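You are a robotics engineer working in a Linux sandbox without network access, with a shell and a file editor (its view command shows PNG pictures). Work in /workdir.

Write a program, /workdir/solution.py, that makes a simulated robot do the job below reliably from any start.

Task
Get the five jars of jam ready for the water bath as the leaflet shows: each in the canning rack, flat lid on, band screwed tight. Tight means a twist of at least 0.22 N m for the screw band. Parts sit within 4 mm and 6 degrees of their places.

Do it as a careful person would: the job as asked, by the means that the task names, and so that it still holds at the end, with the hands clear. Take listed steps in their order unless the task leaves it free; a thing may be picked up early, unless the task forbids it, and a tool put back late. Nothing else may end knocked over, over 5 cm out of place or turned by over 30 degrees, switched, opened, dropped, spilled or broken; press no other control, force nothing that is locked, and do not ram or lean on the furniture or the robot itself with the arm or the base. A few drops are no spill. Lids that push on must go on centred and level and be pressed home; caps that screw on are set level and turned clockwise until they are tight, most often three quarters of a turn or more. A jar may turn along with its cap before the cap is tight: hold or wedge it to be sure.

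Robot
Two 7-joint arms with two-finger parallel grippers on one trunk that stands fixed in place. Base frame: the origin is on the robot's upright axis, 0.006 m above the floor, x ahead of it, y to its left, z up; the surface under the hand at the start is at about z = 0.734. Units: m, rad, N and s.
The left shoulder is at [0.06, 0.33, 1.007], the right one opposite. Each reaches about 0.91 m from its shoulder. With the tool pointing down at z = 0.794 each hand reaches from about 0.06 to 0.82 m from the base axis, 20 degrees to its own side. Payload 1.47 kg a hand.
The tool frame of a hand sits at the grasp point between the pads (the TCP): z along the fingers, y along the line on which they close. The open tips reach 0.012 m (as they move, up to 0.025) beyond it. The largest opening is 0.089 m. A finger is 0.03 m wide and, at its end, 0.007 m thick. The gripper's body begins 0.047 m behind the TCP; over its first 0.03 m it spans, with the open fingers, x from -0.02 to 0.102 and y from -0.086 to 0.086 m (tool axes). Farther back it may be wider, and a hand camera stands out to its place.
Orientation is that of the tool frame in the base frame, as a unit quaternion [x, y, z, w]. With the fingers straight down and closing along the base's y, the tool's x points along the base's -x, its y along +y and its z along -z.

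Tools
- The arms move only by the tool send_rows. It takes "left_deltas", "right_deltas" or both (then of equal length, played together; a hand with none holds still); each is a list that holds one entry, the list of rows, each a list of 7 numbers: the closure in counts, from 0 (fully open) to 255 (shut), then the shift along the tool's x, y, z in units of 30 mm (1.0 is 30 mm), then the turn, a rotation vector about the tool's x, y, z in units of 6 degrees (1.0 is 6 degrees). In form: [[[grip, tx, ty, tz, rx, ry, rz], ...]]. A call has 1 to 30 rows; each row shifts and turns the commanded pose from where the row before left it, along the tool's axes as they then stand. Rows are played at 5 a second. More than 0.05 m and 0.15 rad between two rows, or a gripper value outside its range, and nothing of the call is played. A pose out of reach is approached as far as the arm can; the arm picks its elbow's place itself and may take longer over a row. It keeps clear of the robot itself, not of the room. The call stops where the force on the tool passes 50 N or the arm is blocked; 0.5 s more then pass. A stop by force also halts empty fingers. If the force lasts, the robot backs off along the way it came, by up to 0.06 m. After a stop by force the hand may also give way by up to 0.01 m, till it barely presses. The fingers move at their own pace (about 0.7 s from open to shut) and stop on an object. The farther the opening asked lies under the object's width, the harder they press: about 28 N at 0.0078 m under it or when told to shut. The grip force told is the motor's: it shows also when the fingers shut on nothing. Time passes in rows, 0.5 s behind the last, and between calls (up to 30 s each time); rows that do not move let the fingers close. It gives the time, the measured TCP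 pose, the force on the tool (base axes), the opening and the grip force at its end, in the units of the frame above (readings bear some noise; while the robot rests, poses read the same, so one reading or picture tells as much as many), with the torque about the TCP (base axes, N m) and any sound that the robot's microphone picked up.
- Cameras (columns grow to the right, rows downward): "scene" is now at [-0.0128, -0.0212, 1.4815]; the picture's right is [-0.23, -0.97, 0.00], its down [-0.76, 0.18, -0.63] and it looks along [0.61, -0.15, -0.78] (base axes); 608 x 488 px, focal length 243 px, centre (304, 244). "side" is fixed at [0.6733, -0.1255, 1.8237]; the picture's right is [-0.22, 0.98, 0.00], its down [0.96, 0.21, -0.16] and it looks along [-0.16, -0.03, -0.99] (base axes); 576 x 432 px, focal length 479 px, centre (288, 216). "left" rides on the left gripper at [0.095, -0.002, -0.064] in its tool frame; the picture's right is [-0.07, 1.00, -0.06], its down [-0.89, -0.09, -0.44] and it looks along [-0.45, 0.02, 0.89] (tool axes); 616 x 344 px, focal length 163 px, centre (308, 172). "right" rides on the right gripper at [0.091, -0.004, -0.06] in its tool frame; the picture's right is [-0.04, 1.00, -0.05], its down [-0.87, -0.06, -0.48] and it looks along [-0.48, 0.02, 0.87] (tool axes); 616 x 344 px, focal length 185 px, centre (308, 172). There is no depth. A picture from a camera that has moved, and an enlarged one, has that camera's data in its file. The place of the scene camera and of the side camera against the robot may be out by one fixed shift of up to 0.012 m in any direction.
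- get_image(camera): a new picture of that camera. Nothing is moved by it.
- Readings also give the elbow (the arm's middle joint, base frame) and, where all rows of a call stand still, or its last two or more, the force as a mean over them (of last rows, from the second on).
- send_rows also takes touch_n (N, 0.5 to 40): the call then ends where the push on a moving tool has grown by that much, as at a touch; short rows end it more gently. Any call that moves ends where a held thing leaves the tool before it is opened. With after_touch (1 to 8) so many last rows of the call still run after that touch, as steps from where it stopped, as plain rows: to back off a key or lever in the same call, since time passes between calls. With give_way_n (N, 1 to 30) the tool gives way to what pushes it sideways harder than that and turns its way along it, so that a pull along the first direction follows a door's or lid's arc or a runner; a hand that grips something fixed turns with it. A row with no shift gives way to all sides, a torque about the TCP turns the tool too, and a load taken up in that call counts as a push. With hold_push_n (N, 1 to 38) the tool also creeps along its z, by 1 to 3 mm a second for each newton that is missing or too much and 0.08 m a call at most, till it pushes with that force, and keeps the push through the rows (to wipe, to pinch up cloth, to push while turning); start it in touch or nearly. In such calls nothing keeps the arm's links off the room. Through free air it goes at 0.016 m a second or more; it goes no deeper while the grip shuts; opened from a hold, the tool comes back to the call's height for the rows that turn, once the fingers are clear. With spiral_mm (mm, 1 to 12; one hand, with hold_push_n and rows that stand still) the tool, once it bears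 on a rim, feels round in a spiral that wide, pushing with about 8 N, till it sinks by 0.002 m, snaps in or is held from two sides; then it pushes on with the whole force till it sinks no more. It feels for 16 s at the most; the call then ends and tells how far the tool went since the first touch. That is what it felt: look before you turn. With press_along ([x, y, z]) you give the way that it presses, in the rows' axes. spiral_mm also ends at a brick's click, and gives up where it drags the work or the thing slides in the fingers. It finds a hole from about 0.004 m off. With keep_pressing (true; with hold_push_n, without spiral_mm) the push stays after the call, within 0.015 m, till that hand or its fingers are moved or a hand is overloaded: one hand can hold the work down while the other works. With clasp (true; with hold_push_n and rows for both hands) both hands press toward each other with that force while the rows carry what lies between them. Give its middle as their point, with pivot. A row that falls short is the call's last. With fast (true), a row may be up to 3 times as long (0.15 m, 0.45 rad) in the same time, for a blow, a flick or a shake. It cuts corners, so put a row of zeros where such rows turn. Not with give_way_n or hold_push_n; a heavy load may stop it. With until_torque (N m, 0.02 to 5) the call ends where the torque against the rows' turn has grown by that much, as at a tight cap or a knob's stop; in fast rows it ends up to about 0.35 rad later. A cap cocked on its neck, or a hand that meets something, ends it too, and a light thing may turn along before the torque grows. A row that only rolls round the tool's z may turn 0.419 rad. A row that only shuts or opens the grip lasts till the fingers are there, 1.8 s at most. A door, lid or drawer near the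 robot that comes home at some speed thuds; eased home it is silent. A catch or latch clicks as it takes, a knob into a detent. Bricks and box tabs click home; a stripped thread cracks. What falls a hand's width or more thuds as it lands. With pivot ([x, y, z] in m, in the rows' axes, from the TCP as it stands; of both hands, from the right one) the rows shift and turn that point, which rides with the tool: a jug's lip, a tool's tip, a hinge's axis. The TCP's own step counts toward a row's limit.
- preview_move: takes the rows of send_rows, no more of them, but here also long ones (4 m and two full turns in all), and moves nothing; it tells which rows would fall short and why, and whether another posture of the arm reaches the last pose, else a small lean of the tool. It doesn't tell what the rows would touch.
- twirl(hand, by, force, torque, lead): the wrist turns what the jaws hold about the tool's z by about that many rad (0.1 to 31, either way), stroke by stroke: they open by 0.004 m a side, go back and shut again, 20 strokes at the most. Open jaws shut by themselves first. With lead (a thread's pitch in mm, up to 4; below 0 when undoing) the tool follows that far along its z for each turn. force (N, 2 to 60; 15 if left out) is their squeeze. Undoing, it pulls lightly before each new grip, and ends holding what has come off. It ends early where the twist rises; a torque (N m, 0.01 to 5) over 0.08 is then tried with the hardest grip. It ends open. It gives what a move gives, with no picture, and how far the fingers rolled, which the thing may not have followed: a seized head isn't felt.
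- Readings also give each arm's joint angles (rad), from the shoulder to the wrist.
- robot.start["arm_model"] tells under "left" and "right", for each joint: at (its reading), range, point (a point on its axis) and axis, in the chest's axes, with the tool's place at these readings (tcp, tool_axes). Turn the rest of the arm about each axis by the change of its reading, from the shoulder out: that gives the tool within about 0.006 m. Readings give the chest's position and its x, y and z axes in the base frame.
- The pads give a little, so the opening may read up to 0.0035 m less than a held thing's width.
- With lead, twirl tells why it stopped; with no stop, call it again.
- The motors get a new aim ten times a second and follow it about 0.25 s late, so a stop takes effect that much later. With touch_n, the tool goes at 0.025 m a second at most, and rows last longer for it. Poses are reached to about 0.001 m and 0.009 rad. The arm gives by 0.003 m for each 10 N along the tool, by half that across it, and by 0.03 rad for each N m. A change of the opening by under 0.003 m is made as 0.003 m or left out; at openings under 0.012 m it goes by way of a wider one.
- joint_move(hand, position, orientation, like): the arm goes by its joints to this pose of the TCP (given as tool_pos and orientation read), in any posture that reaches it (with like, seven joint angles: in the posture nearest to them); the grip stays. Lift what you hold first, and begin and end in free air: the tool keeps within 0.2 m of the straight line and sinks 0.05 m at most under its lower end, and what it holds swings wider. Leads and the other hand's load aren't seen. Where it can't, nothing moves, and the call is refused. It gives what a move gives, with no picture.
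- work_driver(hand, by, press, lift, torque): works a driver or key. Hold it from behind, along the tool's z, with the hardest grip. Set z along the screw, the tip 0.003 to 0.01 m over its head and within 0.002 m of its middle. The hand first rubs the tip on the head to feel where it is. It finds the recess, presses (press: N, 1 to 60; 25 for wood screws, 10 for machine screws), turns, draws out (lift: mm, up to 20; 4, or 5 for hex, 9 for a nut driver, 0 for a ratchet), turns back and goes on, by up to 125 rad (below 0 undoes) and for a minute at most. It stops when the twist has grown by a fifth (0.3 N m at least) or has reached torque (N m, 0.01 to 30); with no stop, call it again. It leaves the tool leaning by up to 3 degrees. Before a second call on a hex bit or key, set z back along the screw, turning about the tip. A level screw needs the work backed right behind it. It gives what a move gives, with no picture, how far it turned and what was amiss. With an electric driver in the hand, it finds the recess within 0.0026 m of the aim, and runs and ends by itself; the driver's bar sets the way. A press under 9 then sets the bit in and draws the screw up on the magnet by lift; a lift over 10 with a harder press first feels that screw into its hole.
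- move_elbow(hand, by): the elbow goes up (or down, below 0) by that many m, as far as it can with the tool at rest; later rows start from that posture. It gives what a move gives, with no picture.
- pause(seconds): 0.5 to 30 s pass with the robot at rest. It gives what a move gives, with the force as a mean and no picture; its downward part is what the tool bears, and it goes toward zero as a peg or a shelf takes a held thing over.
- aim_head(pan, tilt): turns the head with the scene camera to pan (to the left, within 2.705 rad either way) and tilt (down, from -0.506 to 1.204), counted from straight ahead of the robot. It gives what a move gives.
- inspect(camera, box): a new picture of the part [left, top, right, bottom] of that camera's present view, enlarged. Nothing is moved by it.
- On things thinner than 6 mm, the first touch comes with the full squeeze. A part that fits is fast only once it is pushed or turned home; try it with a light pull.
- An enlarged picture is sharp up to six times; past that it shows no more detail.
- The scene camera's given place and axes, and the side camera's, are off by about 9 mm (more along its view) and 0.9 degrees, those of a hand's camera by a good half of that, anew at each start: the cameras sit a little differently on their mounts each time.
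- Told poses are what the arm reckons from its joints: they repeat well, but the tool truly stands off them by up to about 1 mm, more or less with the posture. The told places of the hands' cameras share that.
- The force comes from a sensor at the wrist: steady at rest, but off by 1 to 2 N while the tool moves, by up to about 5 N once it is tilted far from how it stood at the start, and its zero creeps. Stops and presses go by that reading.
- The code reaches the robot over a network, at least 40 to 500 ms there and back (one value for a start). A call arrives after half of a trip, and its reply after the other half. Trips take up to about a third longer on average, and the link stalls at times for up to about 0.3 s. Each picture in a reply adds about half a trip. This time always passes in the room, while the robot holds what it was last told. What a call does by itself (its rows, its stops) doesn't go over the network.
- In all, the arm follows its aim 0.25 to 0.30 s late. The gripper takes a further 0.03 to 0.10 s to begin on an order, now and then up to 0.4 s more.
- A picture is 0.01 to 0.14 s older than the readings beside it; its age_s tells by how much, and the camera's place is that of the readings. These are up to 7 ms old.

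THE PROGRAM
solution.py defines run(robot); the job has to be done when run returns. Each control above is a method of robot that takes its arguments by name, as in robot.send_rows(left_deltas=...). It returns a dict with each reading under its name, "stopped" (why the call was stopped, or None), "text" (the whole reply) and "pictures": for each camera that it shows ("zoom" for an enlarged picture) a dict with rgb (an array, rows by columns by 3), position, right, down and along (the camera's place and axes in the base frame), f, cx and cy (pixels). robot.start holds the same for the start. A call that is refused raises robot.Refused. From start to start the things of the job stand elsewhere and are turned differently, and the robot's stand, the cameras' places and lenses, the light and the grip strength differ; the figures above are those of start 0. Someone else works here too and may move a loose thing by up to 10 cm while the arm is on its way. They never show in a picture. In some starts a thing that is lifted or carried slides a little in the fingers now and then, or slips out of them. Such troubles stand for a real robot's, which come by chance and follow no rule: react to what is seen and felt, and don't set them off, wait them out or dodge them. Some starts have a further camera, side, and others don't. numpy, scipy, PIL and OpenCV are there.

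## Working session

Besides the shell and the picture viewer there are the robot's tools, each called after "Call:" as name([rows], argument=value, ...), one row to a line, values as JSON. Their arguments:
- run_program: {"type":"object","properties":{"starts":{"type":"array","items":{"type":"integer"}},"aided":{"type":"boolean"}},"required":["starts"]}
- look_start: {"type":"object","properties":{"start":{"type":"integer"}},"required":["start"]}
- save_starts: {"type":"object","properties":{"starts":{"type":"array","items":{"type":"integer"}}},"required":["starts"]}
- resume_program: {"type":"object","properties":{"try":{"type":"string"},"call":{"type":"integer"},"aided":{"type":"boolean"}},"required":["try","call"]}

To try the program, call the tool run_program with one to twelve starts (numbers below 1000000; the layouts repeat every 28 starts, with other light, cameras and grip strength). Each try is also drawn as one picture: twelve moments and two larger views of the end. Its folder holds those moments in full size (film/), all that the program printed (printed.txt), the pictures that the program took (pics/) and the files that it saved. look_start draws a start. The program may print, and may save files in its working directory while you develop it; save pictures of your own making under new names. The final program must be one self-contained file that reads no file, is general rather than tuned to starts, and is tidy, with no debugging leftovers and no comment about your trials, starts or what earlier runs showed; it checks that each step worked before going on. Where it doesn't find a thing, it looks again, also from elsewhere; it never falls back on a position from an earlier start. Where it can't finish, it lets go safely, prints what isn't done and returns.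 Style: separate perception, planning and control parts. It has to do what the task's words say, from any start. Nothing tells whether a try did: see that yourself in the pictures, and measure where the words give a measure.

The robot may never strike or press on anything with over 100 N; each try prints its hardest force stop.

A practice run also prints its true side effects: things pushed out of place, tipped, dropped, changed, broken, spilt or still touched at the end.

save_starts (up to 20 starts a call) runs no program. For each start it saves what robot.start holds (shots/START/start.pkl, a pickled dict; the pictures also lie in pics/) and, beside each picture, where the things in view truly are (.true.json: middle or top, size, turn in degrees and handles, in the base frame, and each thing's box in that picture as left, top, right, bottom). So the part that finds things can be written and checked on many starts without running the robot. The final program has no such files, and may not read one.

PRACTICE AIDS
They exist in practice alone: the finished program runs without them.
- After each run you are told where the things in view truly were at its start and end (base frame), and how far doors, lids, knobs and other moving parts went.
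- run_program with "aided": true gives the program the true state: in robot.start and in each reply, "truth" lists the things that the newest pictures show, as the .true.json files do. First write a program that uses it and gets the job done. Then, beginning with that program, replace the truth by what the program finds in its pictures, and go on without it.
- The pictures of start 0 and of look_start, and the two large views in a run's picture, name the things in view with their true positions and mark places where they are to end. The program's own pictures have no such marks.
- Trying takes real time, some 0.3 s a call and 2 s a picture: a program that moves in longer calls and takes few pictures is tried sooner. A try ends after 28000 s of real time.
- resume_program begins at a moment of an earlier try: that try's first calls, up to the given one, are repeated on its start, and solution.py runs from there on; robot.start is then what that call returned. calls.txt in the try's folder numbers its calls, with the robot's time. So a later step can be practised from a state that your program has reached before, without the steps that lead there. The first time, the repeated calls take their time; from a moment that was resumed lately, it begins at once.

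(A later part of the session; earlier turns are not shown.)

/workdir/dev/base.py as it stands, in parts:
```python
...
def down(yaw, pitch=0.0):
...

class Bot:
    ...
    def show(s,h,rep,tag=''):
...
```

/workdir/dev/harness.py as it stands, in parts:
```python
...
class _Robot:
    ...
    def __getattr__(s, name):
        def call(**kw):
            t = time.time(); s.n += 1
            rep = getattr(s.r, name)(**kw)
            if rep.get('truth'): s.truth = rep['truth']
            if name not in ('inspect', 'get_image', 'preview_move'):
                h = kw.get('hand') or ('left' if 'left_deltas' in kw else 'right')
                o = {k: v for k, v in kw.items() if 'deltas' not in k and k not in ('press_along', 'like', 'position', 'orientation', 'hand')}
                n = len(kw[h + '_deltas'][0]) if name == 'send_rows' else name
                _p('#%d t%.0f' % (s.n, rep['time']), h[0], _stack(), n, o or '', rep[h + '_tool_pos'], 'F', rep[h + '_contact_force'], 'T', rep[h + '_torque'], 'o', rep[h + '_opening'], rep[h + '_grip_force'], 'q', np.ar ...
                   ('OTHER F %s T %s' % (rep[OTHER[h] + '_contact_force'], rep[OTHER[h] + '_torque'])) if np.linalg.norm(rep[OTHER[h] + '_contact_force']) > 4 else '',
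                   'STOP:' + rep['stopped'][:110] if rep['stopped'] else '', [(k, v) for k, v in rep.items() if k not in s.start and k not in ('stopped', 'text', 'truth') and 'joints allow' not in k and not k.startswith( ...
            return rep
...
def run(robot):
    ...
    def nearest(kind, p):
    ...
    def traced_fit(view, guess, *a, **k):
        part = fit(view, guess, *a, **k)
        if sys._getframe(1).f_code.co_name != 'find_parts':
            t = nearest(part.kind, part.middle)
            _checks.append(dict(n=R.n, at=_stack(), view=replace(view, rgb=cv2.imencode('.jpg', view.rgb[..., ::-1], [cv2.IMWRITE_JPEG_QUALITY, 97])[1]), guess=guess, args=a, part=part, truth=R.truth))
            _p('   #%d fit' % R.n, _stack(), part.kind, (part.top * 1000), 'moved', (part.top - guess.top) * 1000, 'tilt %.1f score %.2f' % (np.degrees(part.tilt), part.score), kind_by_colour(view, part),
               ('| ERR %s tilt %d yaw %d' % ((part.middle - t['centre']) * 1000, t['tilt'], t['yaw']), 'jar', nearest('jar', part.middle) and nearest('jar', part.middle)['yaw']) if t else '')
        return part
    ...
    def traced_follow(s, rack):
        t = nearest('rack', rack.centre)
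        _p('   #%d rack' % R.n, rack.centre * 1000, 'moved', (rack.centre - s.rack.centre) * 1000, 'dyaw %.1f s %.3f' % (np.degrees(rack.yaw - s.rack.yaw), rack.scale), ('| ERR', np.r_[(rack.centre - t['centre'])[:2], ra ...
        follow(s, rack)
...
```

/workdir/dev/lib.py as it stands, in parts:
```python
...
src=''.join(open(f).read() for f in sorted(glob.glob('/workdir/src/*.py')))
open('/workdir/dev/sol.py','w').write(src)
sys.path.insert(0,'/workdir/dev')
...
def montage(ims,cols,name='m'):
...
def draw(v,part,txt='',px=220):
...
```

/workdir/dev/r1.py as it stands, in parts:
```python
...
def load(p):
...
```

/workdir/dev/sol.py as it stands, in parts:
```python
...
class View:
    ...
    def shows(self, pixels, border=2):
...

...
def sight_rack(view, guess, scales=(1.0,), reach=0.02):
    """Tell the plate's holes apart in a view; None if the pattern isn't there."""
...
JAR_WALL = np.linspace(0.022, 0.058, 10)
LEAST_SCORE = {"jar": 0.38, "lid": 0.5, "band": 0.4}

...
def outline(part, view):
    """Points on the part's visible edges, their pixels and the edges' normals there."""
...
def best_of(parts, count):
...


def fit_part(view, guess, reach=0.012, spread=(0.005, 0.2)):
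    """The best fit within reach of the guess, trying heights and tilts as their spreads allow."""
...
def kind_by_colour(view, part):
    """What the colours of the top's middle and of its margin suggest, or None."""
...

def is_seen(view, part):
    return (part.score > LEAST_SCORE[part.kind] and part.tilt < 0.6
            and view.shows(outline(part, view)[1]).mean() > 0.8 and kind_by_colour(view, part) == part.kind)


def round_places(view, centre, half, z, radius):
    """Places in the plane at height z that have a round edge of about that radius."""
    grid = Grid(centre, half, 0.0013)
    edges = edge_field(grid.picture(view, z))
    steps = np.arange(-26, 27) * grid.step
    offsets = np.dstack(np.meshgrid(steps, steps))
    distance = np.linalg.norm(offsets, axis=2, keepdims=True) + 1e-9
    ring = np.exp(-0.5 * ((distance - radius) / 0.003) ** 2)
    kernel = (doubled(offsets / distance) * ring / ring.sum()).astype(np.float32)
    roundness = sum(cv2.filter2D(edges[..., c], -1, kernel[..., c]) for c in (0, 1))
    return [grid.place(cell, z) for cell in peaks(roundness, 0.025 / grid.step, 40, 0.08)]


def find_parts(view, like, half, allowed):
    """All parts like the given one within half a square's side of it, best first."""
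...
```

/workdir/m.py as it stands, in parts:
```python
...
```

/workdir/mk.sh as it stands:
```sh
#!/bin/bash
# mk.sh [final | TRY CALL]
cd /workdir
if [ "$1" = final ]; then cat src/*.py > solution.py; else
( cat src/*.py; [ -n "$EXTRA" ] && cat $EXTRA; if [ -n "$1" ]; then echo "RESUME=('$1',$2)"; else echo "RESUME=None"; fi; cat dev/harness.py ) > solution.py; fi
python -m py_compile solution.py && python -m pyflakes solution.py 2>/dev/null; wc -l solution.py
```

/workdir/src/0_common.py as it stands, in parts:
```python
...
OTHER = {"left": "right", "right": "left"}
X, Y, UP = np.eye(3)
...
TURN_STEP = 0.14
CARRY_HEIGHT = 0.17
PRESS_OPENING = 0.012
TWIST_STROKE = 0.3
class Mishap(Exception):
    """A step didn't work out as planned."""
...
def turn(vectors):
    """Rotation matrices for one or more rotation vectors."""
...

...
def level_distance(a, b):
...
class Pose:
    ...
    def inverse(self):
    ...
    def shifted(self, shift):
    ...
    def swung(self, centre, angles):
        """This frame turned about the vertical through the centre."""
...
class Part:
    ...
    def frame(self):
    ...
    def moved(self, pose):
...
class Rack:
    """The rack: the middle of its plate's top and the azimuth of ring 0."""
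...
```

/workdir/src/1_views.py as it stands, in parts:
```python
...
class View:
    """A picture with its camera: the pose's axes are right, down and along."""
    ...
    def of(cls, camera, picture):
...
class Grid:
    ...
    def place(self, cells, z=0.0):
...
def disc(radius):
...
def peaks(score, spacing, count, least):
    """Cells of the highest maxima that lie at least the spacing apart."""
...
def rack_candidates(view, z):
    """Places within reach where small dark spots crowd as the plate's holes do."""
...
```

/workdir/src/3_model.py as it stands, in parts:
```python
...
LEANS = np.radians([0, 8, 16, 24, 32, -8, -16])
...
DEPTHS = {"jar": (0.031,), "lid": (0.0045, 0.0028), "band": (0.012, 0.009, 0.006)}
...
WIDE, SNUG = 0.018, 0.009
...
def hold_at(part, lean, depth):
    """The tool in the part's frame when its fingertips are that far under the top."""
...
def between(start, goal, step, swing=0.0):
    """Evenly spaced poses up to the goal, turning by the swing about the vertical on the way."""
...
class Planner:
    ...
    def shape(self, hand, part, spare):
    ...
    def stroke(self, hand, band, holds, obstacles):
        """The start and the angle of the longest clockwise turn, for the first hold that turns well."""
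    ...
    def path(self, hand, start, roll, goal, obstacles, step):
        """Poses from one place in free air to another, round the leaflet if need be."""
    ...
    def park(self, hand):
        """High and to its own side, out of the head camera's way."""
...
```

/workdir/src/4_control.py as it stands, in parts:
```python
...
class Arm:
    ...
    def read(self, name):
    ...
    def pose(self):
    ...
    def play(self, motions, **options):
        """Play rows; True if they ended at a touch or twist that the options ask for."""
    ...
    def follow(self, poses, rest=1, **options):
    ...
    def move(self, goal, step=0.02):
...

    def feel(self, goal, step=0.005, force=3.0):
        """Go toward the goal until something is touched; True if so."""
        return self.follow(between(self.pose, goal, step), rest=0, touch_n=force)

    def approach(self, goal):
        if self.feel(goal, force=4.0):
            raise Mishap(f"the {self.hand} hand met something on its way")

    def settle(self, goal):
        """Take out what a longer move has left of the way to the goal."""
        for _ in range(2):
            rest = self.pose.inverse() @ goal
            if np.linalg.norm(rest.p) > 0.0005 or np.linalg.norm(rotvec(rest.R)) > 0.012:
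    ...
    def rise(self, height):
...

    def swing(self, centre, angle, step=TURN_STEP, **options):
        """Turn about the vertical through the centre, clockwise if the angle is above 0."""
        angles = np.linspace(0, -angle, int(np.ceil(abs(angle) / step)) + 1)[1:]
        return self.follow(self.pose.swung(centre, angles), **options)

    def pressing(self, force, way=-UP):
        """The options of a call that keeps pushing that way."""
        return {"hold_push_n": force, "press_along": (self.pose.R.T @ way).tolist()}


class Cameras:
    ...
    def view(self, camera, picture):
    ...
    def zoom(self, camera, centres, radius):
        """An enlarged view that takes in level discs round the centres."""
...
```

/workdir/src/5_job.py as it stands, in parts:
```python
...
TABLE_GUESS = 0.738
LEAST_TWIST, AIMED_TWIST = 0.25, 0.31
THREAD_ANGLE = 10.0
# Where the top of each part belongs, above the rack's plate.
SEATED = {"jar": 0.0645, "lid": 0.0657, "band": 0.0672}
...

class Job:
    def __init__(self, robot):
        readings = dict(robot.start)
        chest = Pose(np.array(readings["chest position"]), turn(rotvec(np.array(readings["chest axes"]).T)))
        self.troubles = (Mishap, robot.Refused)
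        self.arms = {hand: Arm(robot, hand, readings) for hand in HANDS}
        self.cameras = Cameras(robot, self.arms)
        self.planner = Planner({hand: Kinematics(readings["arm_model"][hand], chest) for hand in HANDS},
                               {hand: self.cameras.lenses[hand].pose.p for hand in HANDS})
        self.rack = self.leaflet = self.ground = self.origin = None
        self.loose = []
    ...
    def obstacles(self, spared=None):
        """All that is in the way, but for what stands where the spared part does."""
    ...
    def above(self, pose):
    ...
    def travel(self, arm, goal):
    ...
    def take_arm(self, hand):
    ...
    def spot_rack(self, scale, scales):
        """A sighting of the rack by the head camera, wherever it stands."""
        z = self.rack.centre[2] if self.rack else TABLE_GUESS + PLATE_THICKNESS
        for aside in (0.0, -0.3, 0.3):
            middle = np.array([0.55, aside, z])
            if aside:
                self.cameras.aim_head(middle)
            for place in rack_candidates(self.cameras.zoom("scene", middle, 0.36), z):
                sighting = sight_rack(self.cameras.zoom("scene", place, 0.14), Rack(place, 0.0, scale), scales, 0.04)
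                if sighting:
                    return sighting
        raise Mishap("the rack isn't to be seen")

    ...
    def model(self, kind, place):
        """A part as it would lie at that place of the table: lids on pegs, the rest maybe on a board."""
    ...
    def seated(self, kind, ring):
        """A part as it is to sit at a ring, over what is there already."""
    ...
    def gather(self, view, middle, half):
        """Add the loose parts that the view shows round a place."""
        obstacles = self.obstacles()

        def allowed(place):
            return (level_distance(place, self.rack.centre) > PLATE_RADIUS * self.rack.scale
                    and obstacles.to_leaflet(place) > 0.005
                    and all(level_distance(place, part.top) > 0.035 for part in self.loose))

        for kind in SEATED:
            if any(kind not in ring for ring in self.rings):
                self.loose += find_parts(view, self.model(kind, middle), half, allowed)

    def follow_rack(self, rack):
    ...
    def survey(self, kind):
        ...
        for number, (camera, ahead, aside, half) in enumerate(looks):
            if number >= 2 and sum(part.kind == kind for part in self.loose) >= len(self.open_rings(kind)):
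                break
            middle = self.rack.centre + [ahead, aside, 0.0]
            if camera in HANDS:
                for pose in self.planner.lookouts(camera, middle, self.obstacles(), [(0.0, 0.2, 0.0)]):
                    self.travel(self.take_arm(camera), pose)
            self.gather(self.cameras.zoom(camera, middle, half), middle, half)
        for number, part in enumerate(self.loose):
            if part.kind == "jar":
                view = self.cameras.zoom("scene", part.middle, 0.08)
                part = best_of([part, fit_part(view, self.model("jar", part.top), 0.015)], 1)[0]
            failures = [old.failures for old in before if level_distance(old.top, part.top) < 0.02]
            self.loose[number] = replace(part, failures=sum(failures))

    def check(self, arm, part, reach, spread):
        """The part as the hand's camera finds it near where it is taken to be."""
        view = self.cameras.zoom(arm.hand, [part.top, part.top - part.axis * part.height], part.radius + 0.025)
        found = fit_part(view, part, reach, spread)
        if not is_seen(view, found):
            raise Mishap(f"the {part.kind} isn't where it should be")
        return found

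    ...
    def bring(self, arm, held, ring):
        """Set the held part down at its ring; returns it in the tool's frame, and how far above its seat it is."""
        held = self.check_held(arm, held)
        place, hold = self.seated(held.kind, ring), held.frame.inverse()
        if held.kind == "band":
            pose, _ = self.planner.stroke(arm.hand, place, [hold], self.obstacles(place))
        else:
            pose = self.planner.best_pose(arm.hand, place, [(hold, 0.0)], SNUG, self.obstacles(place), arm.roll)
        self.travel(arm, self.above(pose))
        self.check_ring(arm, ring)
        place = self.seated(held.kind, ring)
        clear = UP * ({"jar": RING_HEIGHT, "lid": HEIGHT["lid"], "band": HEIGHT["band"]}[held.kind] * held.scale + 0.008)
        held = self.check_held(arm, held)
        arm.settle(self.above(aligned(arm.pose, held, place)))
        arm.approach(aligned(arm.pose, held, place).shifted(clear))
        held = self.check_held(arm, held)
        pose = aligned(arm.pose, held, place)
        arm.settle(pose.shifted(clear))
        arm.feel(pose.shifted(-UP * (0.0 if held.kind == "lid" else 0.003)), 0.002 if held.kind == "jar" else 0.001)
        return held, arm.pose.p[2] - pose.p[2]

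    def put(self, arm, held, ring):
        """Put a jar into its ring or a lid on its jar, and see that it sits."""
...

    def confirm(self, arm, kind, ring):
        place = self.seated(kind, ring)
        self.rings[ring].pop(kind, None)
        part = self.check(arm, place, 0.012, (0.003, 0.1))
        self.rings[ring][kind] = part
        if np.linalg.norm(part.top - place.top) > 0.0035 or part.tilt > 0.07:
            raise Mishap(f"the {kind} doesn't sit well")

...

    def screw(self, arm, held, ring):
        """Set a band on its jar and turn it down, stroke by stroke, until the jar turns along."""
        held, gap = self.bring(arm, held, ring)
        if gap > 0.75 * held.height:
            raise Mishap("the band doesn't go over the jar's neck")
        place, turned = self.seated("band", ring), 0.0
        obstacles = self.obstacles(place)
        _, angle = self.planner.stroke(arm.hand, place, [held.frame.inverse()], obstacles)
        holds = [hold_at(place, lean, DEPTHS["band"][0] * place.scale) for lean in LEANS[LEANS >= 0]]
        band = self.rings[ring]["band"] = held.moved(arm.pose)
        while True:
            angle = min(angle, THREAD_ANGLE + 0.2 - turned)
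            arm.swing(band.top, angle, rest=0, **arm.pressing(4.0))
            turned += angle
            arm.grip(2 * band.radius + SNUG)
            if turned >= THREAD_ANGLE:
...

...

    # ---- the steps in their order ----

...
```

```bash
cd /workdir && cat src/1_views.py
```

```text
# =============================================================================
# Perception: pictures
# =============================================================================

@dataclass
class View:
    """A picture with its camera: the pose's axes are right, down and along."""
    camera: str
    rgb: np.ndarray
    pose: Pose
    f: float
    centre: np.ndarray

    @classmethod
    def of(cls, camera, picture):
        axes = np.array([picture["right"], picture["down"], picture["along"]], float).T
        pose = Pose(np.array(picture["position"], float), Rotation.from_matrix(axes).as_matrix())
        centre = np.array([picture["cx"], picture["cy"]], float) - 0.5
        return cls(camera, np.ascontiguousarray(picture["rgb"]), pose, float(picture["f"]), centre)

    @property
    def size(self):
        return np.array(self.rgb.shape[1::-1])

    def corrected(self, error):
        """This view with a mounting error (shift and turn in camera axes) taken out."""
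        return replace(self, pose=self.pose @ Pose(error[:3], turn(error[3:])))

    def project(self, points):
        local = (np.asarray(points) - self.pose.p) @ self.pose.R
        return self.centre + self.f * local[..., :2] / np.maximum(local[..., 2:], 1e-3)

    def shows(self, pixels, border=2):
        return ((pixels >= border) & (pixels < self.size - 1 - border)).all(-1)

    def on_plane(self, pixels, z):
        local = (np.asarray(pixels, float) - self.centre) / self.f
        rays = local @ self.pose.R[:, :2].T + self.pose.R[:, 2]
        return self.pose.p + rays * (z - self.pose.p[2]) / np.minimum(rays[..., 2:], -1e-3)

    def pixel_size(self, point):
        return float((point - self.pose.p) @ self.pose.R[:, 2]) / self.f

    def aimed(self, point, half, step):
        """The same view turned to the point and cut to a square, one step a pixel there."""
        local = self.pose.inverse().apply(point)
        middle = int(half / step)
        aimed = View(self.camera, self.rgb, Pose(self.pose.p, self.pose.R @ tilt_to(unit(local))),
                     np.linalg.norm(local) / step, np.array([middle, middle], float))
        steps = np.arange(-middle, middle + 1) / aimed.f
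        rays = np.dstack([*np.meshgrid(steps, steps), np.ones((len(steps),) * 2)])
        blur = np.clip(0.4 * step / max(self.pixel_size(point), 1e-6), 0.3, 3.0)
        rgb = sample(cv2.GaussianBlur(self.rgb, (0, 0), blur), self.project(aimed.pose.apply(rays)))
        return replace(aimed, rgb=rgb)


class Grid:
    """A raster over the table: rows run along x, columns along y."""

    def __init__(self, centre, half, step):
        self.low = np.asarray(centre[:2], float) - half
        self.step = step
        self.shape = tuple(np.broadcast_to(np.round(2 * np.asarray(half) / step), 2).astype(int) + 1)

    def place(self, cells, z=0.0):
        xy = self.low + np.asarray(cells) * self.step
        return np.concatenate([xy, np.full(xy.shape[:-1] + (1,), z)], -1)

    def points(self, z=0.0):
        return self.place(np.stack(np.indices(self.shape), -1), z)

    def cells(self, points):
        cells = np.round((np.asarray(points)[..., :2] - self.low) / self.step).astype(int)
        cells = np.clip(cells, 0, np.array(self.shape) - 1)
        return cells[..., 0], cells[..., 1]

    def picture(self, view, z):
        """The plane at height z as if seen from above."""
        return sample(view.rgb, view.project(self.points(z)))


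def sample(image, pixels):
    """The image at an array of pixel positions (rows by columns by 2)."""
    return cv2.remap(image, np.ascontiguousarray(pixels, np.float32), None, cv2.INTER_LINEAR)


def log_colour(rgb):
    return np.log(rgb.astype(np.float32) + 12.0)


def disc(radius):
    return cv2.getStructuringElement(cv2.MORPH_ELLIPSE, (2 * int(round(radius)) + 1,) * 2)


def peaks(score, spacing, count, least):
    """Cells of the highest maxima that lie at least the spacing apart."""
    score, found = np.array(score, np.float32), []
    while len(found) < count and score.max() > least:
        row, column = np.unravel_index(score.argmax(), score.shape)
        found.append((row, column))
        cv2.circle(score, (int(column), int(row)), int(spacing), float(least) - 1.0, -1)
    return found


# =============================================================================
# Perception: the rack, which also serves to calibrate the cameras
# =============================================================================

def dark_spots(picture, step):
    grey = cv2.GaussianBlur(log_colour(picture).mean(2), (0, 0), 0.7)
    return cv2.morphologyEx(grey, cv2.MORPH_BLACKHAT, disc(0.006 / step))


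def rack_candidates(view, z):
    """Places within reach where small dark spots crowd as the plate's holes do."""
    grid = Grid((0.55, 0.0), np.array([0.35, 0.5]), 0.002)
    spots = (dark_spots(grid.picture(view, z), grid.step) > 0.25).astype(np.float32)
    crowd = cv2.GaussianBlur(spots, (0, 0), 0.04 / grid.step)
    places = [grid.place(cell, z) for cell in peaks(crowd, 0.12 / grid.step, 5, 0.03)]
    return sorted(places, key=lambda place: level_distance(place, view.pose.p))


def hole_pixels(view, centre):
    """Pixel positions of all hole-like spots round the rack's supposed centre."""
    grid = Grid(centre, 0.15, 0.0006)
    spots = dark_spots(grid.picture(view, centre[2]), grid.step)
    mask = (spots > 0.35) & (spots > 0.5 * cv2.dilate(spots, disc(5)))
    _, _, stats, middles = cv2.connectedComponentsWithStats(mask.astype(np.uint8))
    area = stats[:, cv2.CC_STAT_AREA] * grid.step ** 2
    span = stats[:, [cv2.CC_STAT_WIDTH, cv2.CC_STAT_HEIGHT]].max(1) * grid.step
    keep = (area > 5e-6) & (span < 0.0145) & (area > 0.2 * span ** 2)
    return view.project(grid.place(middles[keep, ::-1], centre[2]))


def match_pattern(view, pixels, centre, scales, reach):
    """The rack whose holes best fit the spots; its yaw is known up to one hole."""
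    spots = view.on_plane(pixels, centre[2])
    spots = (spots[:, 0] + 1j * spots[:, 1]).astype(np.complex64)
    pitch = HOLE_RADII[1] - HOLE_RADII[0]
    best = (0.0, Rack(centre, 0.0, 1.0))
    for half, step in ((reach, 0.0015), (0.0015, 0.0003)):
        places = Grid(best[1].centre, half, step).points(centre[2]).reshape(-1, 3)
        offsets = spots - (places[:, :1] + 1j * places[:, 1:2]).astype(np.complex64)
        radii, phases = np.abs(offsets), np.exp(1j * HOLES_PER_CIRCLE * np.angle(offsets))
        for scale in scales:
            circles = (radii / scale - HOLE_RADII[0]) / pitch
            inside = (circles > -0.5) & (circles < len(HOLE_RADII) - 0.5)
            votes = (phases * (inside * np.cos(np.pi * circles) ** 3)).sum(1)
            top = np.abs(votes).argmax()
            if abs(votes[top]) > best[0]:
                yaw = np.angle(votes[top]) / HOLES_PER_CIRCLE - HOLE_PHASE
                best = (abs(votes[top]), Rack(places[top], float(yaw), float(scale)))
    return best[1]


def nearest_yaw(yaw, near, period):
    return near + (yaw - near + period / 2) % period - period / 2


@dataclass
class Sighting:
    """Holes of the plate in one view: their numbers and their pixel positions."""
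    view: View
    holes: np.ndarray
    pixels: np.ndarray
    rack: Rack

    def misfit(self, rack, view):
        return (view.on_plane(self.pixels, rack.centre[2]) - rack.holes()[self.holes])[:, :2]


def sight_rack(view, guess, scales=(1.0,), reach=0.02):
    """Tell the plate's holes apart in a view; None if the pattern isn't there."""
    pixels = hole_pixels(view, guess.centre)
    if len(pixels) < 15:
        return None
    rack = match_pattern(view, pixels, guess.centre, guess.scale * np.asarray(scales), reach)
    rack.yaw = nearest_yaw(rack.yaw, guess.yaw, 2 * np.pi / HOLES_PER_CIRCLE)
    model = rack.holes()[:, :2]
    spots = np.c_[view.on_plane(pixels, rack.centre[2])[:, :2], np.ones(len(pixels))]
    tree, warp = cKDTree(model), np.eye(3)[:, :2]
    for limit in (0.0025, 0.0015, 0.0009, 0.0007):
        distance, holes = tree.query(spots @ warp)
        good = distance < limit
        if good.sum() < max(15, 0.2 * len(pixels)):
            return None
        warp = np.linalg.lstsq(spots[good], model[holes[good]], rcond=None)[0]
    return Sighting(view, holes[good], pixels[good], rack)


def calibrate(sightings, guess):
    """Solve for the rack and for each camera's mounting error together."""
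    cameras = sorted({sighting.view.camera for sighting in sightings})
    spread = [np.repeat([0.012, 0.012] if camera == "scene" else [0.005, 0.008], 3) for camera in cameras]
    spread = np.concatenate(spread + [np.repeat([0.0004, 0.0012], 3)] * len(sightings))

    def unpack(x):
        rack = Rack(guess.centre + 0.01 * x[:3], guess.yaw + 0.01 * x[3], guess.scale + 0.01 * x[4])
        errors = (x[5:] * spread).reshape(-1, 6)
        return rack, dict(zip(cameras, errors)), errors[len(cameras):]

    def residuals(x):
        rack, mounts, plays = unpack(x)
        misfits = [s.misfit(rack, s.view.corrected(mounts[s.view.camera] + play)).ravel() / 0.0005
                   for s, play in zip(sightings, plays)]
        return np.concatenate(misfits + [x[5:]])

    return unpack(least_squares(residuals, np.zeros(5 + len(spread)), method="lm", xtol=1e-4).x)[:2]


def find_rings(views, rack):
    """The rack turned by whole holes so that its rings lie on edges in the views."""
    angles = np.linspace(0, 2 * np.pi, 90, endpoint=False)
    step = 2 * np.pi / HOLES_PER_CIRCLE
    choices = [replace(rack, yaw=rack.yaw + step * k) for k in range(-3, 3)]
    scores = np.zeros(len(choices))
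    for view in views:
        grey = cv2.GaussianBlur(log_colour(view.rgb).mean(2), (0, 0), 0.7)
        for k, choice in enumerate(choices):
            radii = RING_RADIUS * rack.scale + np.linspace(-0.002, 0.001, 7)
            for ring in range(COUNT):
                middle = choice.seat(ring) + UP * RING_HEIGHT * rack.scale
                across = sample(grey, view.project(middle + radii[:, None, None] * heading(angles)))
                scores[k] += np.minimum(np.ptp(across, axis=0), 0.25).mean()
    return choices[scores.argmax()]
```

```bash
cd /workdir && cat >> dev/lib.py <<'E'
def rich(x):
    if isinstance(x, tuple) and len(x) == 3 and isinstance(x[0], str) and x[0] == '@':
        o = object.__new__(getattr(sol,x[1])); vars(o).update(rich(x[2]))
        if x[1]=='View' and o.rgb.ndim<3: o.rgb=np.ascontiguousarray(cv2.imdecode(o.rgb,1)[...,::-1])
        return o
    if isinstance(x, dict): return {k: rich(v) for k, v in x.items()}
    if isinstance(x, list): return [rich(v) for v in x]
    return x
def rundir(r):
    g=sorted(glob.glob(f'/workdir/runs/{r}*')); return g[0] if f'/workdir/runs/{r}' not in g else f'/workdir/runs/{r}'
def checks(r): return rich(pickle.load(open(rundir(r)+'/checks.pkl','rb')))
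E
cat > dev/show.py <<'E'
# show.py RUN n n n ... : fits at these call numbers (raw view + overlay)
from lib import *
C=checks(sys.argv[1]); ims=[]
for n in sys.argv[2:]:
    for c in C:
        if c['n']==int(n):
            v=c['view']; k=260/max(v.rgb.shape[:2]); ims.append(cv2.resize(v.rgb,None,fx=k,fy=k,interpolation=cv2.INTER_AREA)); ims.append(draw(v,c['part'],n,260))
montage(ims,6 if len(ims)>4 else len(ims))
E
python dev/show.py 014 64 111 137 202 235 269 283 297 174; ls runs/014_start1/pics | head -30
```

```text
000_left.json
000_left.png
000_right.json
000_right.png
000_scene.json
000_scene.png
000_side.json
000_side.png
004_zoom.json
004_zoom.png
005_zoom.json
005_zoom.png
006_zoom.json
006_zoom.png
007_zoom.json
007_zoom.png
008_zoom.json
008_zoom.png
009_zoom.json
009_zoom.png
012_scene.json
012_scene.png
013_zoom.json
013_zoom.png
014_zoom.json
014_zoom.png
015_zoom.json
015_zoom.png
016_zoom.json
016_zoom.png
```

View /workdir/pics/m.png

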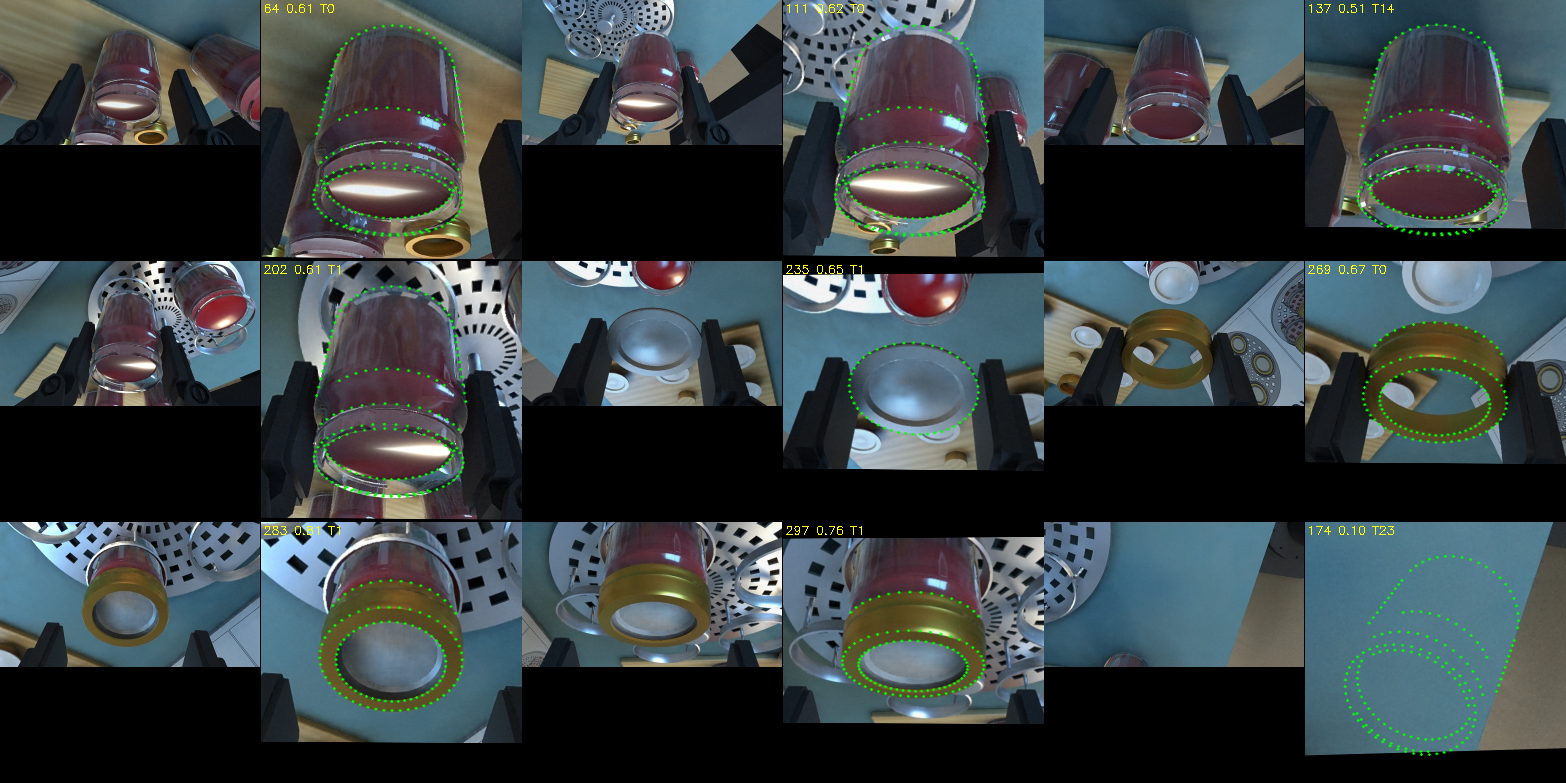

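```bash
cd /workdir && grep -E "^ *(205|276|305)[ .:]" runs/014_start1/calls.txt | cut -c1-600; head -12 runs/014_start1/calls.txt | cut -c1-200; python m.py 3 0.8 runs/014_start1/pics/00{4,5,6,7,8,9}_zoom.png
```

```text
205 327.2 s send_rows
276 451.1 s send_rows
305 525.2 s send_rows
1 4.7 s send_rows
2 9.4 s send_rows
3 9.7 s inspect
4 10.0 s inspect
5 11.0 s inspect
6 12.1 s inspect
7 12.9 s inspect
8 13.5 s inspect
9 15.5 s aim_head
10 15.8 s get_image
11 16.1 s inspect
12 16.5 s inspect
```

View /workdir/pics/m.png

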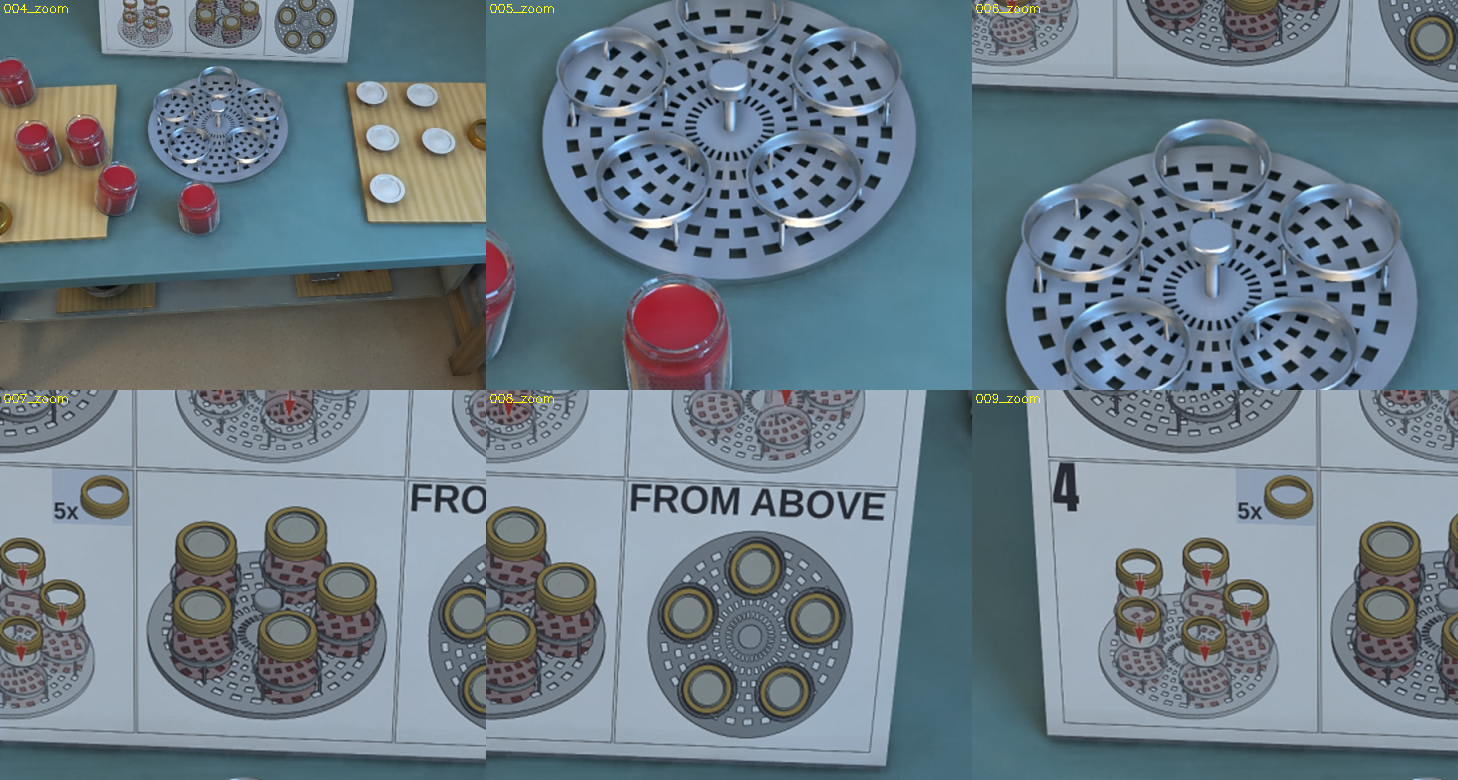

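```bash
cd /workdir && python - <<'E'
import re
def sub(f,a,b):
    s=open(f).read(); assert s.count(a)==1,(f,a,s.count(a)); open(f,'w').write(s.replace(a,b))
sub('src/1_views.py','''    crowd = cv2.GaussianBlur(spots, (0, 0), 0.04 / grid.step)
    places = [grid.place(cell, z) for cell in peaks(crowd, 0.12 / grid.step, 5, 0.03)]
''','''    plate = disc(0.1 / grid.step)
    crowd = cv2.GaussianBlur(cv2.filter2D(spots, -1, plate / plate.sum()), (0, 0), 0.006 / grid.step)
    summits = crowd * (crowd == cv2.dilate(crowd, disc(0.02 / grid.step)))
    places = [grid.place(cell, z) for cell in peaks(summits, 0.05 / grid.step, 6, 0.03)]
''')
E
cat > dev/ed.py <<'E'
def sub(f,a,b):
    import glob
    f=glob.glob(f'/workdir/src/{f}*')[0] if isinstance(f,int) else f
    s=open(f).read(); assert s.count(a)==1,(f,a,s.count(a)); open(f,'w').write(s.replace(a,b))
def cut(f,a,b,new):
    """replace from the start of a up to (not including) b"""
    import glob
    f=glob.glob(f'/workdir/src/{f}*')[0] if isinstance(f,int) else f
    s=open(f).read(); assert s.count(a)==1,(f,a,s.count(a)); i=s.index(a); j=s.index(b,i+1) if b else len(s); open(f,'w').write(s[:i]+new+s[j:])
E
cat > dev/t_cand.py <<'E'
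from lib import *
import json
for s in range(18):
    st=pickle.load(open(f'/workdir/shots/{s}/start.pkl','rb'))
    tr=json.load(open(glob.glob(f'/workdir/shots/{s}/pics/*scene.true.json')[0]))
    if s==0: print(str(tr)[:600])
    tr=tr if isinstance(tr,list) else tr.get('things')
    t=[x for x in tr if x['name']=='canning rack']
    v=View.of('scene',st['pictures']['scene'])
    c=rack_candidates(v,0.745)
    print(s,[round(1000*level_distance(p,t[0]['centre'])) for p in c] if t else None)
for f in ['004','013']:
    j=json.load(open(f'/workdir/runs/014_start1/pics/{f}_zoom.json')); 
    if f=='004': print(j)
E
python dev/t_cand.py; head -c 1200 dev/t_rack.py
```

```text
{'time_s': 0.0, 'things': [{'name': 'canning rack', 'centre': [0.596, -0.201, 0.76], 'size': [0.219, 0.219, 0.053], 'yaw': -87.0, 'tilt': 0, 'foot_top_z': [0.734, 0.786], 'box': [285, 214, 341, 260]}, {'name': 'canning jar', 'centre': [0.786, 0.159, 0.77], 'size': [0.055, 0.055, 0.065], 'yaw': 74.0, 'tilt': 10, 'foot_top_z': [0.732, 0.807], 'box': [208, 205, 224, 225]}, {'name': 'flat lid', 'centre': [0.641, -0.407, 0.756], 'size': [0.049, 0.049, 0.004], 'yaw': -82.0, 'tilt': 0, 'foot_top_z': [0.754, 0.758], 'box': [353, 212, 365, 221]}, {'name': 'canning jar', 'centre': [0.629, 0.003, 0.774],
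0 [417, 701, 281, 709, 325, 728]
1 [329, 606]
2 [29, 310, 547, 298, 316, 348]
3 [27, 125, 255, 280, 294, 277]
4 [306, 315, 685, 349, 373, 353]
5 [10, 366, 333, 399, 328, 506]
6 [294, 22, 285, 279, 451, 557]
7 [19, 343, 356, 561, 525, 633]
8 [9, 362, 357, 337, 471]
9 [5, 279, 303, 405, 402, 511]
10 [299, 605]
11 [9, 443, 278, 296, 287, 326]
12 [18, 710, 398, 387, 418, 742]
13 [14, 689, 326, 304, 335, 712]
14 [108, 16, 144, 317, 593, 349]
15 [124, 24, 184, 237, 164, 323]
16 [8, 157, 321, 345, 392, 399]
17 [2, 590, 338, 340, 352, 373]
{'position': [-0.0146, 0.0011, 1.4765], 'right': [0.0121, -0.9999, 0.0], 'down': [-0.8111, -0.0098, -0.5849], 'along': [0.5848, 0.0071, -0.8111], 'f': 746.0, 'cx': 299.5, 'cy': 215.6, 'age_s': 0.02}
from lib import *
out={}
for f in sorted(glob.glob('runs/01[23]_*/log.pkl')):
    L=pickle.load(open(f,'rb')); t0=time.time()
    T=[t for t in L[0]['truth'] if 'rack' in t['name']][0]
    V=lambda l:View.of(l['cam'],l['pic'])
    c=[np.r_[np.array(T["centre"][:2])+np.random.uniform(-.015,.015,2),0.747]]
    s0=sight_rack(V(L[1]),Rack(c[0],0,1.0),np.arange(0.86,1.2,0.02),0.04)
    S=[s0]+[sight_rack(V(l),s0.rack,np.arange(0.9,1.11,0.02),0.045) for l in L if l['tag']=='calib']
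    print(f,len(c),(c[0]-T['centre'])[:2]*1000,[len(s.holes) if s else None for s in S],'t %.1f'%(time.time()-t0))
    S=[s for s in S if s]
    rack,m=calibrate(S,s0.rack)
    print('  rms',np.array([s.misfit(rack,s.view.corrected(m[s.view.camera])).std(0).mean()*1000 for s in S]),'off',np.array([np.linalg.norm(s.misfit(rack,s.view.corrected(m[s.view.camera])).mean(0))*1000 for s in S]))
    sc=0; rack=find_rings([s.view.corrected(m[s.view.camera]) for s in S],rack)
    print('  err',(rack.centre[:2]-T['centre'][:2])*1000,'plate z',round((rack.centre[2]-T['foot_top_z'][0])*1000,1),'yaw',round(np.degrees(rack.yaw)-90-T['yaw'],2),'dia',round(T['size'][0]/rack.scale,4),'s',round(rack.scale,3),sc,'t %.1f'%(time.t
```

```bash
cd /workdir && cat > /tmp/e.py <<'E'
import sys; sys.path.insert(0,'/workdir/dev')
from ed import *
sub(5,'''sight_rack(self.cameras.zoom("scene", place, 0.14), Rack(place, 0.0, scale), scales, 0.04)''','''sight_rack(self.cameras.zoom("scene", place, 0.15), Rack(place, 0.0, scale), scales, 0.05)''')
cut(2,'def is_seen(view, part):','def round_places','''def is_seen(view, part):
    """Whether a fit is to be believed. From close by, a jar's outline alone tells it."""
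    plain = part.kind == "jar" and view.camera != "scene"
    return (part.score > LEAST_SCORE[part.kind] and part.tilt < 0.6 and view.shows(outline(part, view)[1]).mean() > 0.7
            and (plain or kind_by_colour(view, part) == part.kind))


''')
cut(4,'    def feel(self','    def approach','''    def feel(self, goal, step=0.005, force=3.0):
        """Go toward the goal until something is touched twice at one place; True if so."""
        touched = np.full(3, np.inf)
        for _ in range(8):
            if not self.follow(between(self.pose, goal, step), rest=0, touch_n=force):
                return False
            if np.linalg.norm(self.pose.p - touched) < 0.002 or np.linalg.norm(self.pose.p - goal.p) < 0.004:
                break
            touched, step = self.pose.p, min(step, 0.002)
        return True

''')
cut(5,'''        for number, part in enumerate(self.loose):
            if part.kind == "jar":''','    def check(self','''        for part in self.loose:
            part.failures = sum(old.failures for old in before if level_distance(old.top, part.top) < 0.02)

''')
sub(5,'''            if any(kind not in ring for ring in self.rings):
                self.loose += find_parts(view, self.model(kind, middle), half, allowed)
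''','''            if all(kind in ring for ring in self.rings):
                continue
            for part in find_parts(view, self.model(kind, middle), half, allowed):
                if kind == "jar" and view.camera == "scene":
                    closer = self.cameras.zoom("scene", part.middle, 0.08)
                    part, = best_of([part, fit_part(closer, self.model(kind, part.top), 0.015)], 1)
                if allowed(part.top):
                    self.loose.append(part)
''')
sub(2,'"lid": 0.5, "band"','"lid": 0.55, "band"')
sub(5,'''        arm.feel(pose.shifted(-UP * (0.0 if held.kind == "lid" else 0.003)), 0.002 if held.kind == "jar" else 0.001)
''','''        arm.feel(pose.shifted(-UP * (0.0 if held.kind == "lid" else 0.003)), 0.002 if held.kind == "jar" else 0.001)
        if held.kind == "jar" and arm.pose.p[2] - pose.p[2] > 0.007:
            arm.play(np.zeros((15, 6)), spiral_mm=3.0, **arm.pressing(6.0))
''')
cut(5,'    def screw(self','    # ---- the steps in their order','''    def regrip(self, arm, band):
        """Take the band anew where the longest stroke begins; returns it as seen, and that stroke's angle."""
        holds = [hold_at(band, lean, DEPTHS["band"][0] * band.scale) for lean in LEANS[LEANS >= 0]]
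        start, angle = self.planner.stroke(arm.hand, band, holds, self.obstacles(band))
        arm.grip(2 * band.radius + SNUG)
        arm.rise(arm.pose.p[2] + 0.03)
        self.travel(arm, start.shifted(0.03 * UP))
        found = self.check(arm, band, 0.005, (0.002, 0.05))
        start = start.shifted(found.top - band.top)
        arm.settle(start.shifted(0.02 * UP))
        arm.approach(start)
        arm.grip(0.0)
        return found, angle

    def screw(self, arm, held, ring):
        """Set a band on its jar and turn it down, stroke by stroke, until the jar turns along."""
        held, gap = self.bring(arm, held, ring)
        if gap > 0.75 * held.height:
            raise Mishap("the band doesn't go over the jar's neck")
        place = self.seated("band", ring)
        _, room = self.planner.stroke(arm.hand, place, [held.frame.inverse()], self.obstacles(place))
        band = self.rings[ring]["band"] = held.moved(arm.pose)
        turned, sunk = [0.0], [0.0]
        while not is_run_down(turned, sunk):
            if room < 0.1:
                band, room = self.regrip(arm, replace(held.moved(arm.pose), axis=UP))
                held = band.moved(arm.pose.inverse())
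            angle, height = room / np.ceil(room / 1.8), arm.pose.p[2]
            arm.swing(band.top, angle, rest=0, **arm.pressing(RUNNING_PUSH))
            room -= angle
            turned.append(turned[-1] + angle)
            sunk.append(sunk[-1] + height - arm.pose.p[2])
        arm.grip(2 * band.radius + SNUG)
        arm.rise(self.rack.table + CARRY_HEIGHT)
        self.confirm(arm, "band", ring, THREAD_LENGTH)

    def twist(self, arm, band, grip):
        """Turn the band in short strokes from that grip until it resists; returns the greatest twist felt."""
        twists = [0.0]
        while len(twists) < 45 and twists[-1] < AIMED_TWIST and min(twists[-2:]) < RESISTING_TWIST:
            if len(twists) > 1:
                arm.follow(grip.swung(band.top, np.linspace(-TWIST_STROKE, 0, 4)[1:]))
                arm.settle(grip)
            slack = arm.twist_about(band.top)
            arm.grip(0.0)
            arm.swing(band.top, TWIST_STROKE, 0.04, sink=THREAD_PITCH * TWIST_STROKE / (2 * np.pi), rest=2)
            twists.append(arm.twist_about(band.top) - slack)
            arm.grip(2 * band.radius + SNUG)
            if twists[-1] < RESISTING_TWIST:
                grip = grip.shifted(-UP * THREAD_PITCH * TWIST_STROKE / (2 * np.pi))
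        return max(twists)

    def tighten(self, ring):
        """Twist a band tight while the other hand holds the jar down by its lid."""
        band = replace(self.rings[ring]["band"], axis=UP)
        twists = self.planner.twists(band, self.obstacles(band))
        if not twists:
            raise Mishap("there is no room for both hands at the jar")
        twist = twists[0]
        turner, presser = self.take_arm(twist.hand), self.arms[OTHER[twist.hand]]
        turner.grip(2 * band.radius + SNUG)
        self.travel(turner, self.above(twist.grip))
        turner.approach(twist.grip.shifted(0.03 * UP))
        found = self.check(turner, band, 0.006, (0.002, 0.05))
        shift = found.top - band.top
        turner.settle(twist.grip.shifted(shift + 0.025 * UP))
        turner.approach(twist.grip.shifted(shift))
        presser.grip(PRESS_OPENING)
        self.travel(presser, twist.ready.shifted(shift))
        try:
            presser.approach(twist.approach.shifted(shift))
            presser.approach(twist.press.shifted(shift + 0.007 * UP))
            if not presser.feel(twist.press.shifted(shift - 0.012 * UP), 0.002):
                raise Mishap("the lid isn't to be felt")
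            presser.play(np.zeros((10, 6)), keep_pressing=True, **presser.pressing(HOLDING_PUSH, -twist.press.R[:, 0]))
            self.twists[ring] = self.twist(turner, found, twist.grip.shifted(shift))
        finally:
            turner.grip(2 * band.radius + SNUG)
            presser.ease_off(-twist.press.R[:, 0])
            presser.move(presser.pose.shifted(0.018 * UP), 0.005)
            presser.move(twist.approach.shifted(shift))
            presser.move(twist.ready.shifted(shift))
            self.park(presser.hand)
        turner.rise(self.rack.table + CARRY_HEIGHT)
        self.confirm(turner, "band", ring)

''')
sub(5,'''    def confirm(self, arm, kind, ring):
        place''','''    def confirm(self, arm, kind, ring, proud=0.0):
        """See that a part sits level at its place, or at most so much higher."""
        place''')
sub(5,'''        if np.linalg.norm(part.top - place.top) > 0.0035 or part.tilt > 0.07:''','''        offset = part.top - place.top
        if np.linalg.norm(offset - UP * np.clip(offset[2], 0, proud)) > 0.0035 or part.tilt > 0.07:''')
sub(5,'''LEAST_TWIST, AIMED_TWIST = 0.25, 0.31
THREAD_ANGLE = 10.0
''','''RESISTING_TWIST, LEAST_TWIST, AIMED_TWIST = 0.14, 0.25, 0.31
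RUNNING_PUSH, HOLDING_PUSH = 6.0, 38.0
THREAD_PITCH, THREAD_LENGTH = 0.0042, 0.0065
''')
sub(5,'''

class Job:''','''

def is_run_down(turned, sunk):
    """Whether a band has stopped sinking, given how far it had turned and sunk after each swing."""
    lately = sunk[-1] - np.interp(turned[-1] - 3.0, turned, sunk)
    return turned[-1] > 25.0 or turned[-1] > 9.0 and lately < 0.0006


class Job:''')
cut(4,'    def swing(self','    def pressing','''    def swing(self, centre, angle, step=TURN_STEP, sink=0.0, **options):
        """Turn clockwise about the vertical through the centre, sinking so far on the way."""
        shares = np.linspace(0, 1, int(np.ceil(abs(angle) / step)) + 1)[1:]
        return self.follow(self.pose.swung(centre, -angle * shares).shifted(np.outer(shares, -sink * UP)), **options)

    def twist_about(self, centre):
        """The torque on the hand about the vertical through the centre, against a clockwise turn."""
        return (self.read("torque") + np.cross(self.pose.p - centre, self.read("contact_force")))[2]

    def ease_off(self, way):
        """Let a push that way die down."""
        if -self.read("contact_force") @ way > 6.0:
            self.play(np.zeros((10, 6)), **self.pressing(2.0, way))

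''')
E
python /tmp/e.py && python - <<'E'
import sys; sys.path.insert(0,'/workdir/dev')
from ed import *
sub('/workdir/dev/harness.py',"""               ('| ERR %s tilt %d yaw %d' % ((part.middle - t['centre']) * 1000, t['tilt'], t['yaw']), 'jar', nearest('jar', part.middle) and nearest('jar', part.middle)['yaw']) if t else '')""","""               '| ERR %s tilt %d yaw %d jar %s' % ((part.middle - t['centre']) * 1000, t['tilt'], t['yaw'], nearest('jar', part.middle) and nearest('jar', part.middle)['yaw']) if t else '')""")
sub('/workdir/dev/harness.py',"""('| ERR', np.r_[(rack.centre - t['centre'])[:2], rack.table - t['foot_top_z'][0]] * 1000, round((np.degrees(rack.yaw) - 90 - t['yaw'] + 36) % 72 - 36, 1)) if t""","""'| ERR %s %.1f' % (np.r_[(rack.centre - t['centre'])[:2], rack.table - t['foot_top_z'][0]] * 1000, (np.degrees(rack.yaw) - 90 - t['yaw'] + 36) % 72 - 36) if t""")
sub('/workdir/dev/harness.py',"""'STOP:' + rep['stopped'][:110]""","""'STOP:' + rep['stopped'].replace('the force on the tool changed by as much as was asked', 'TOUCH')[:160]""")
E
./mk.sh
```

```text
1627 solution.py
```

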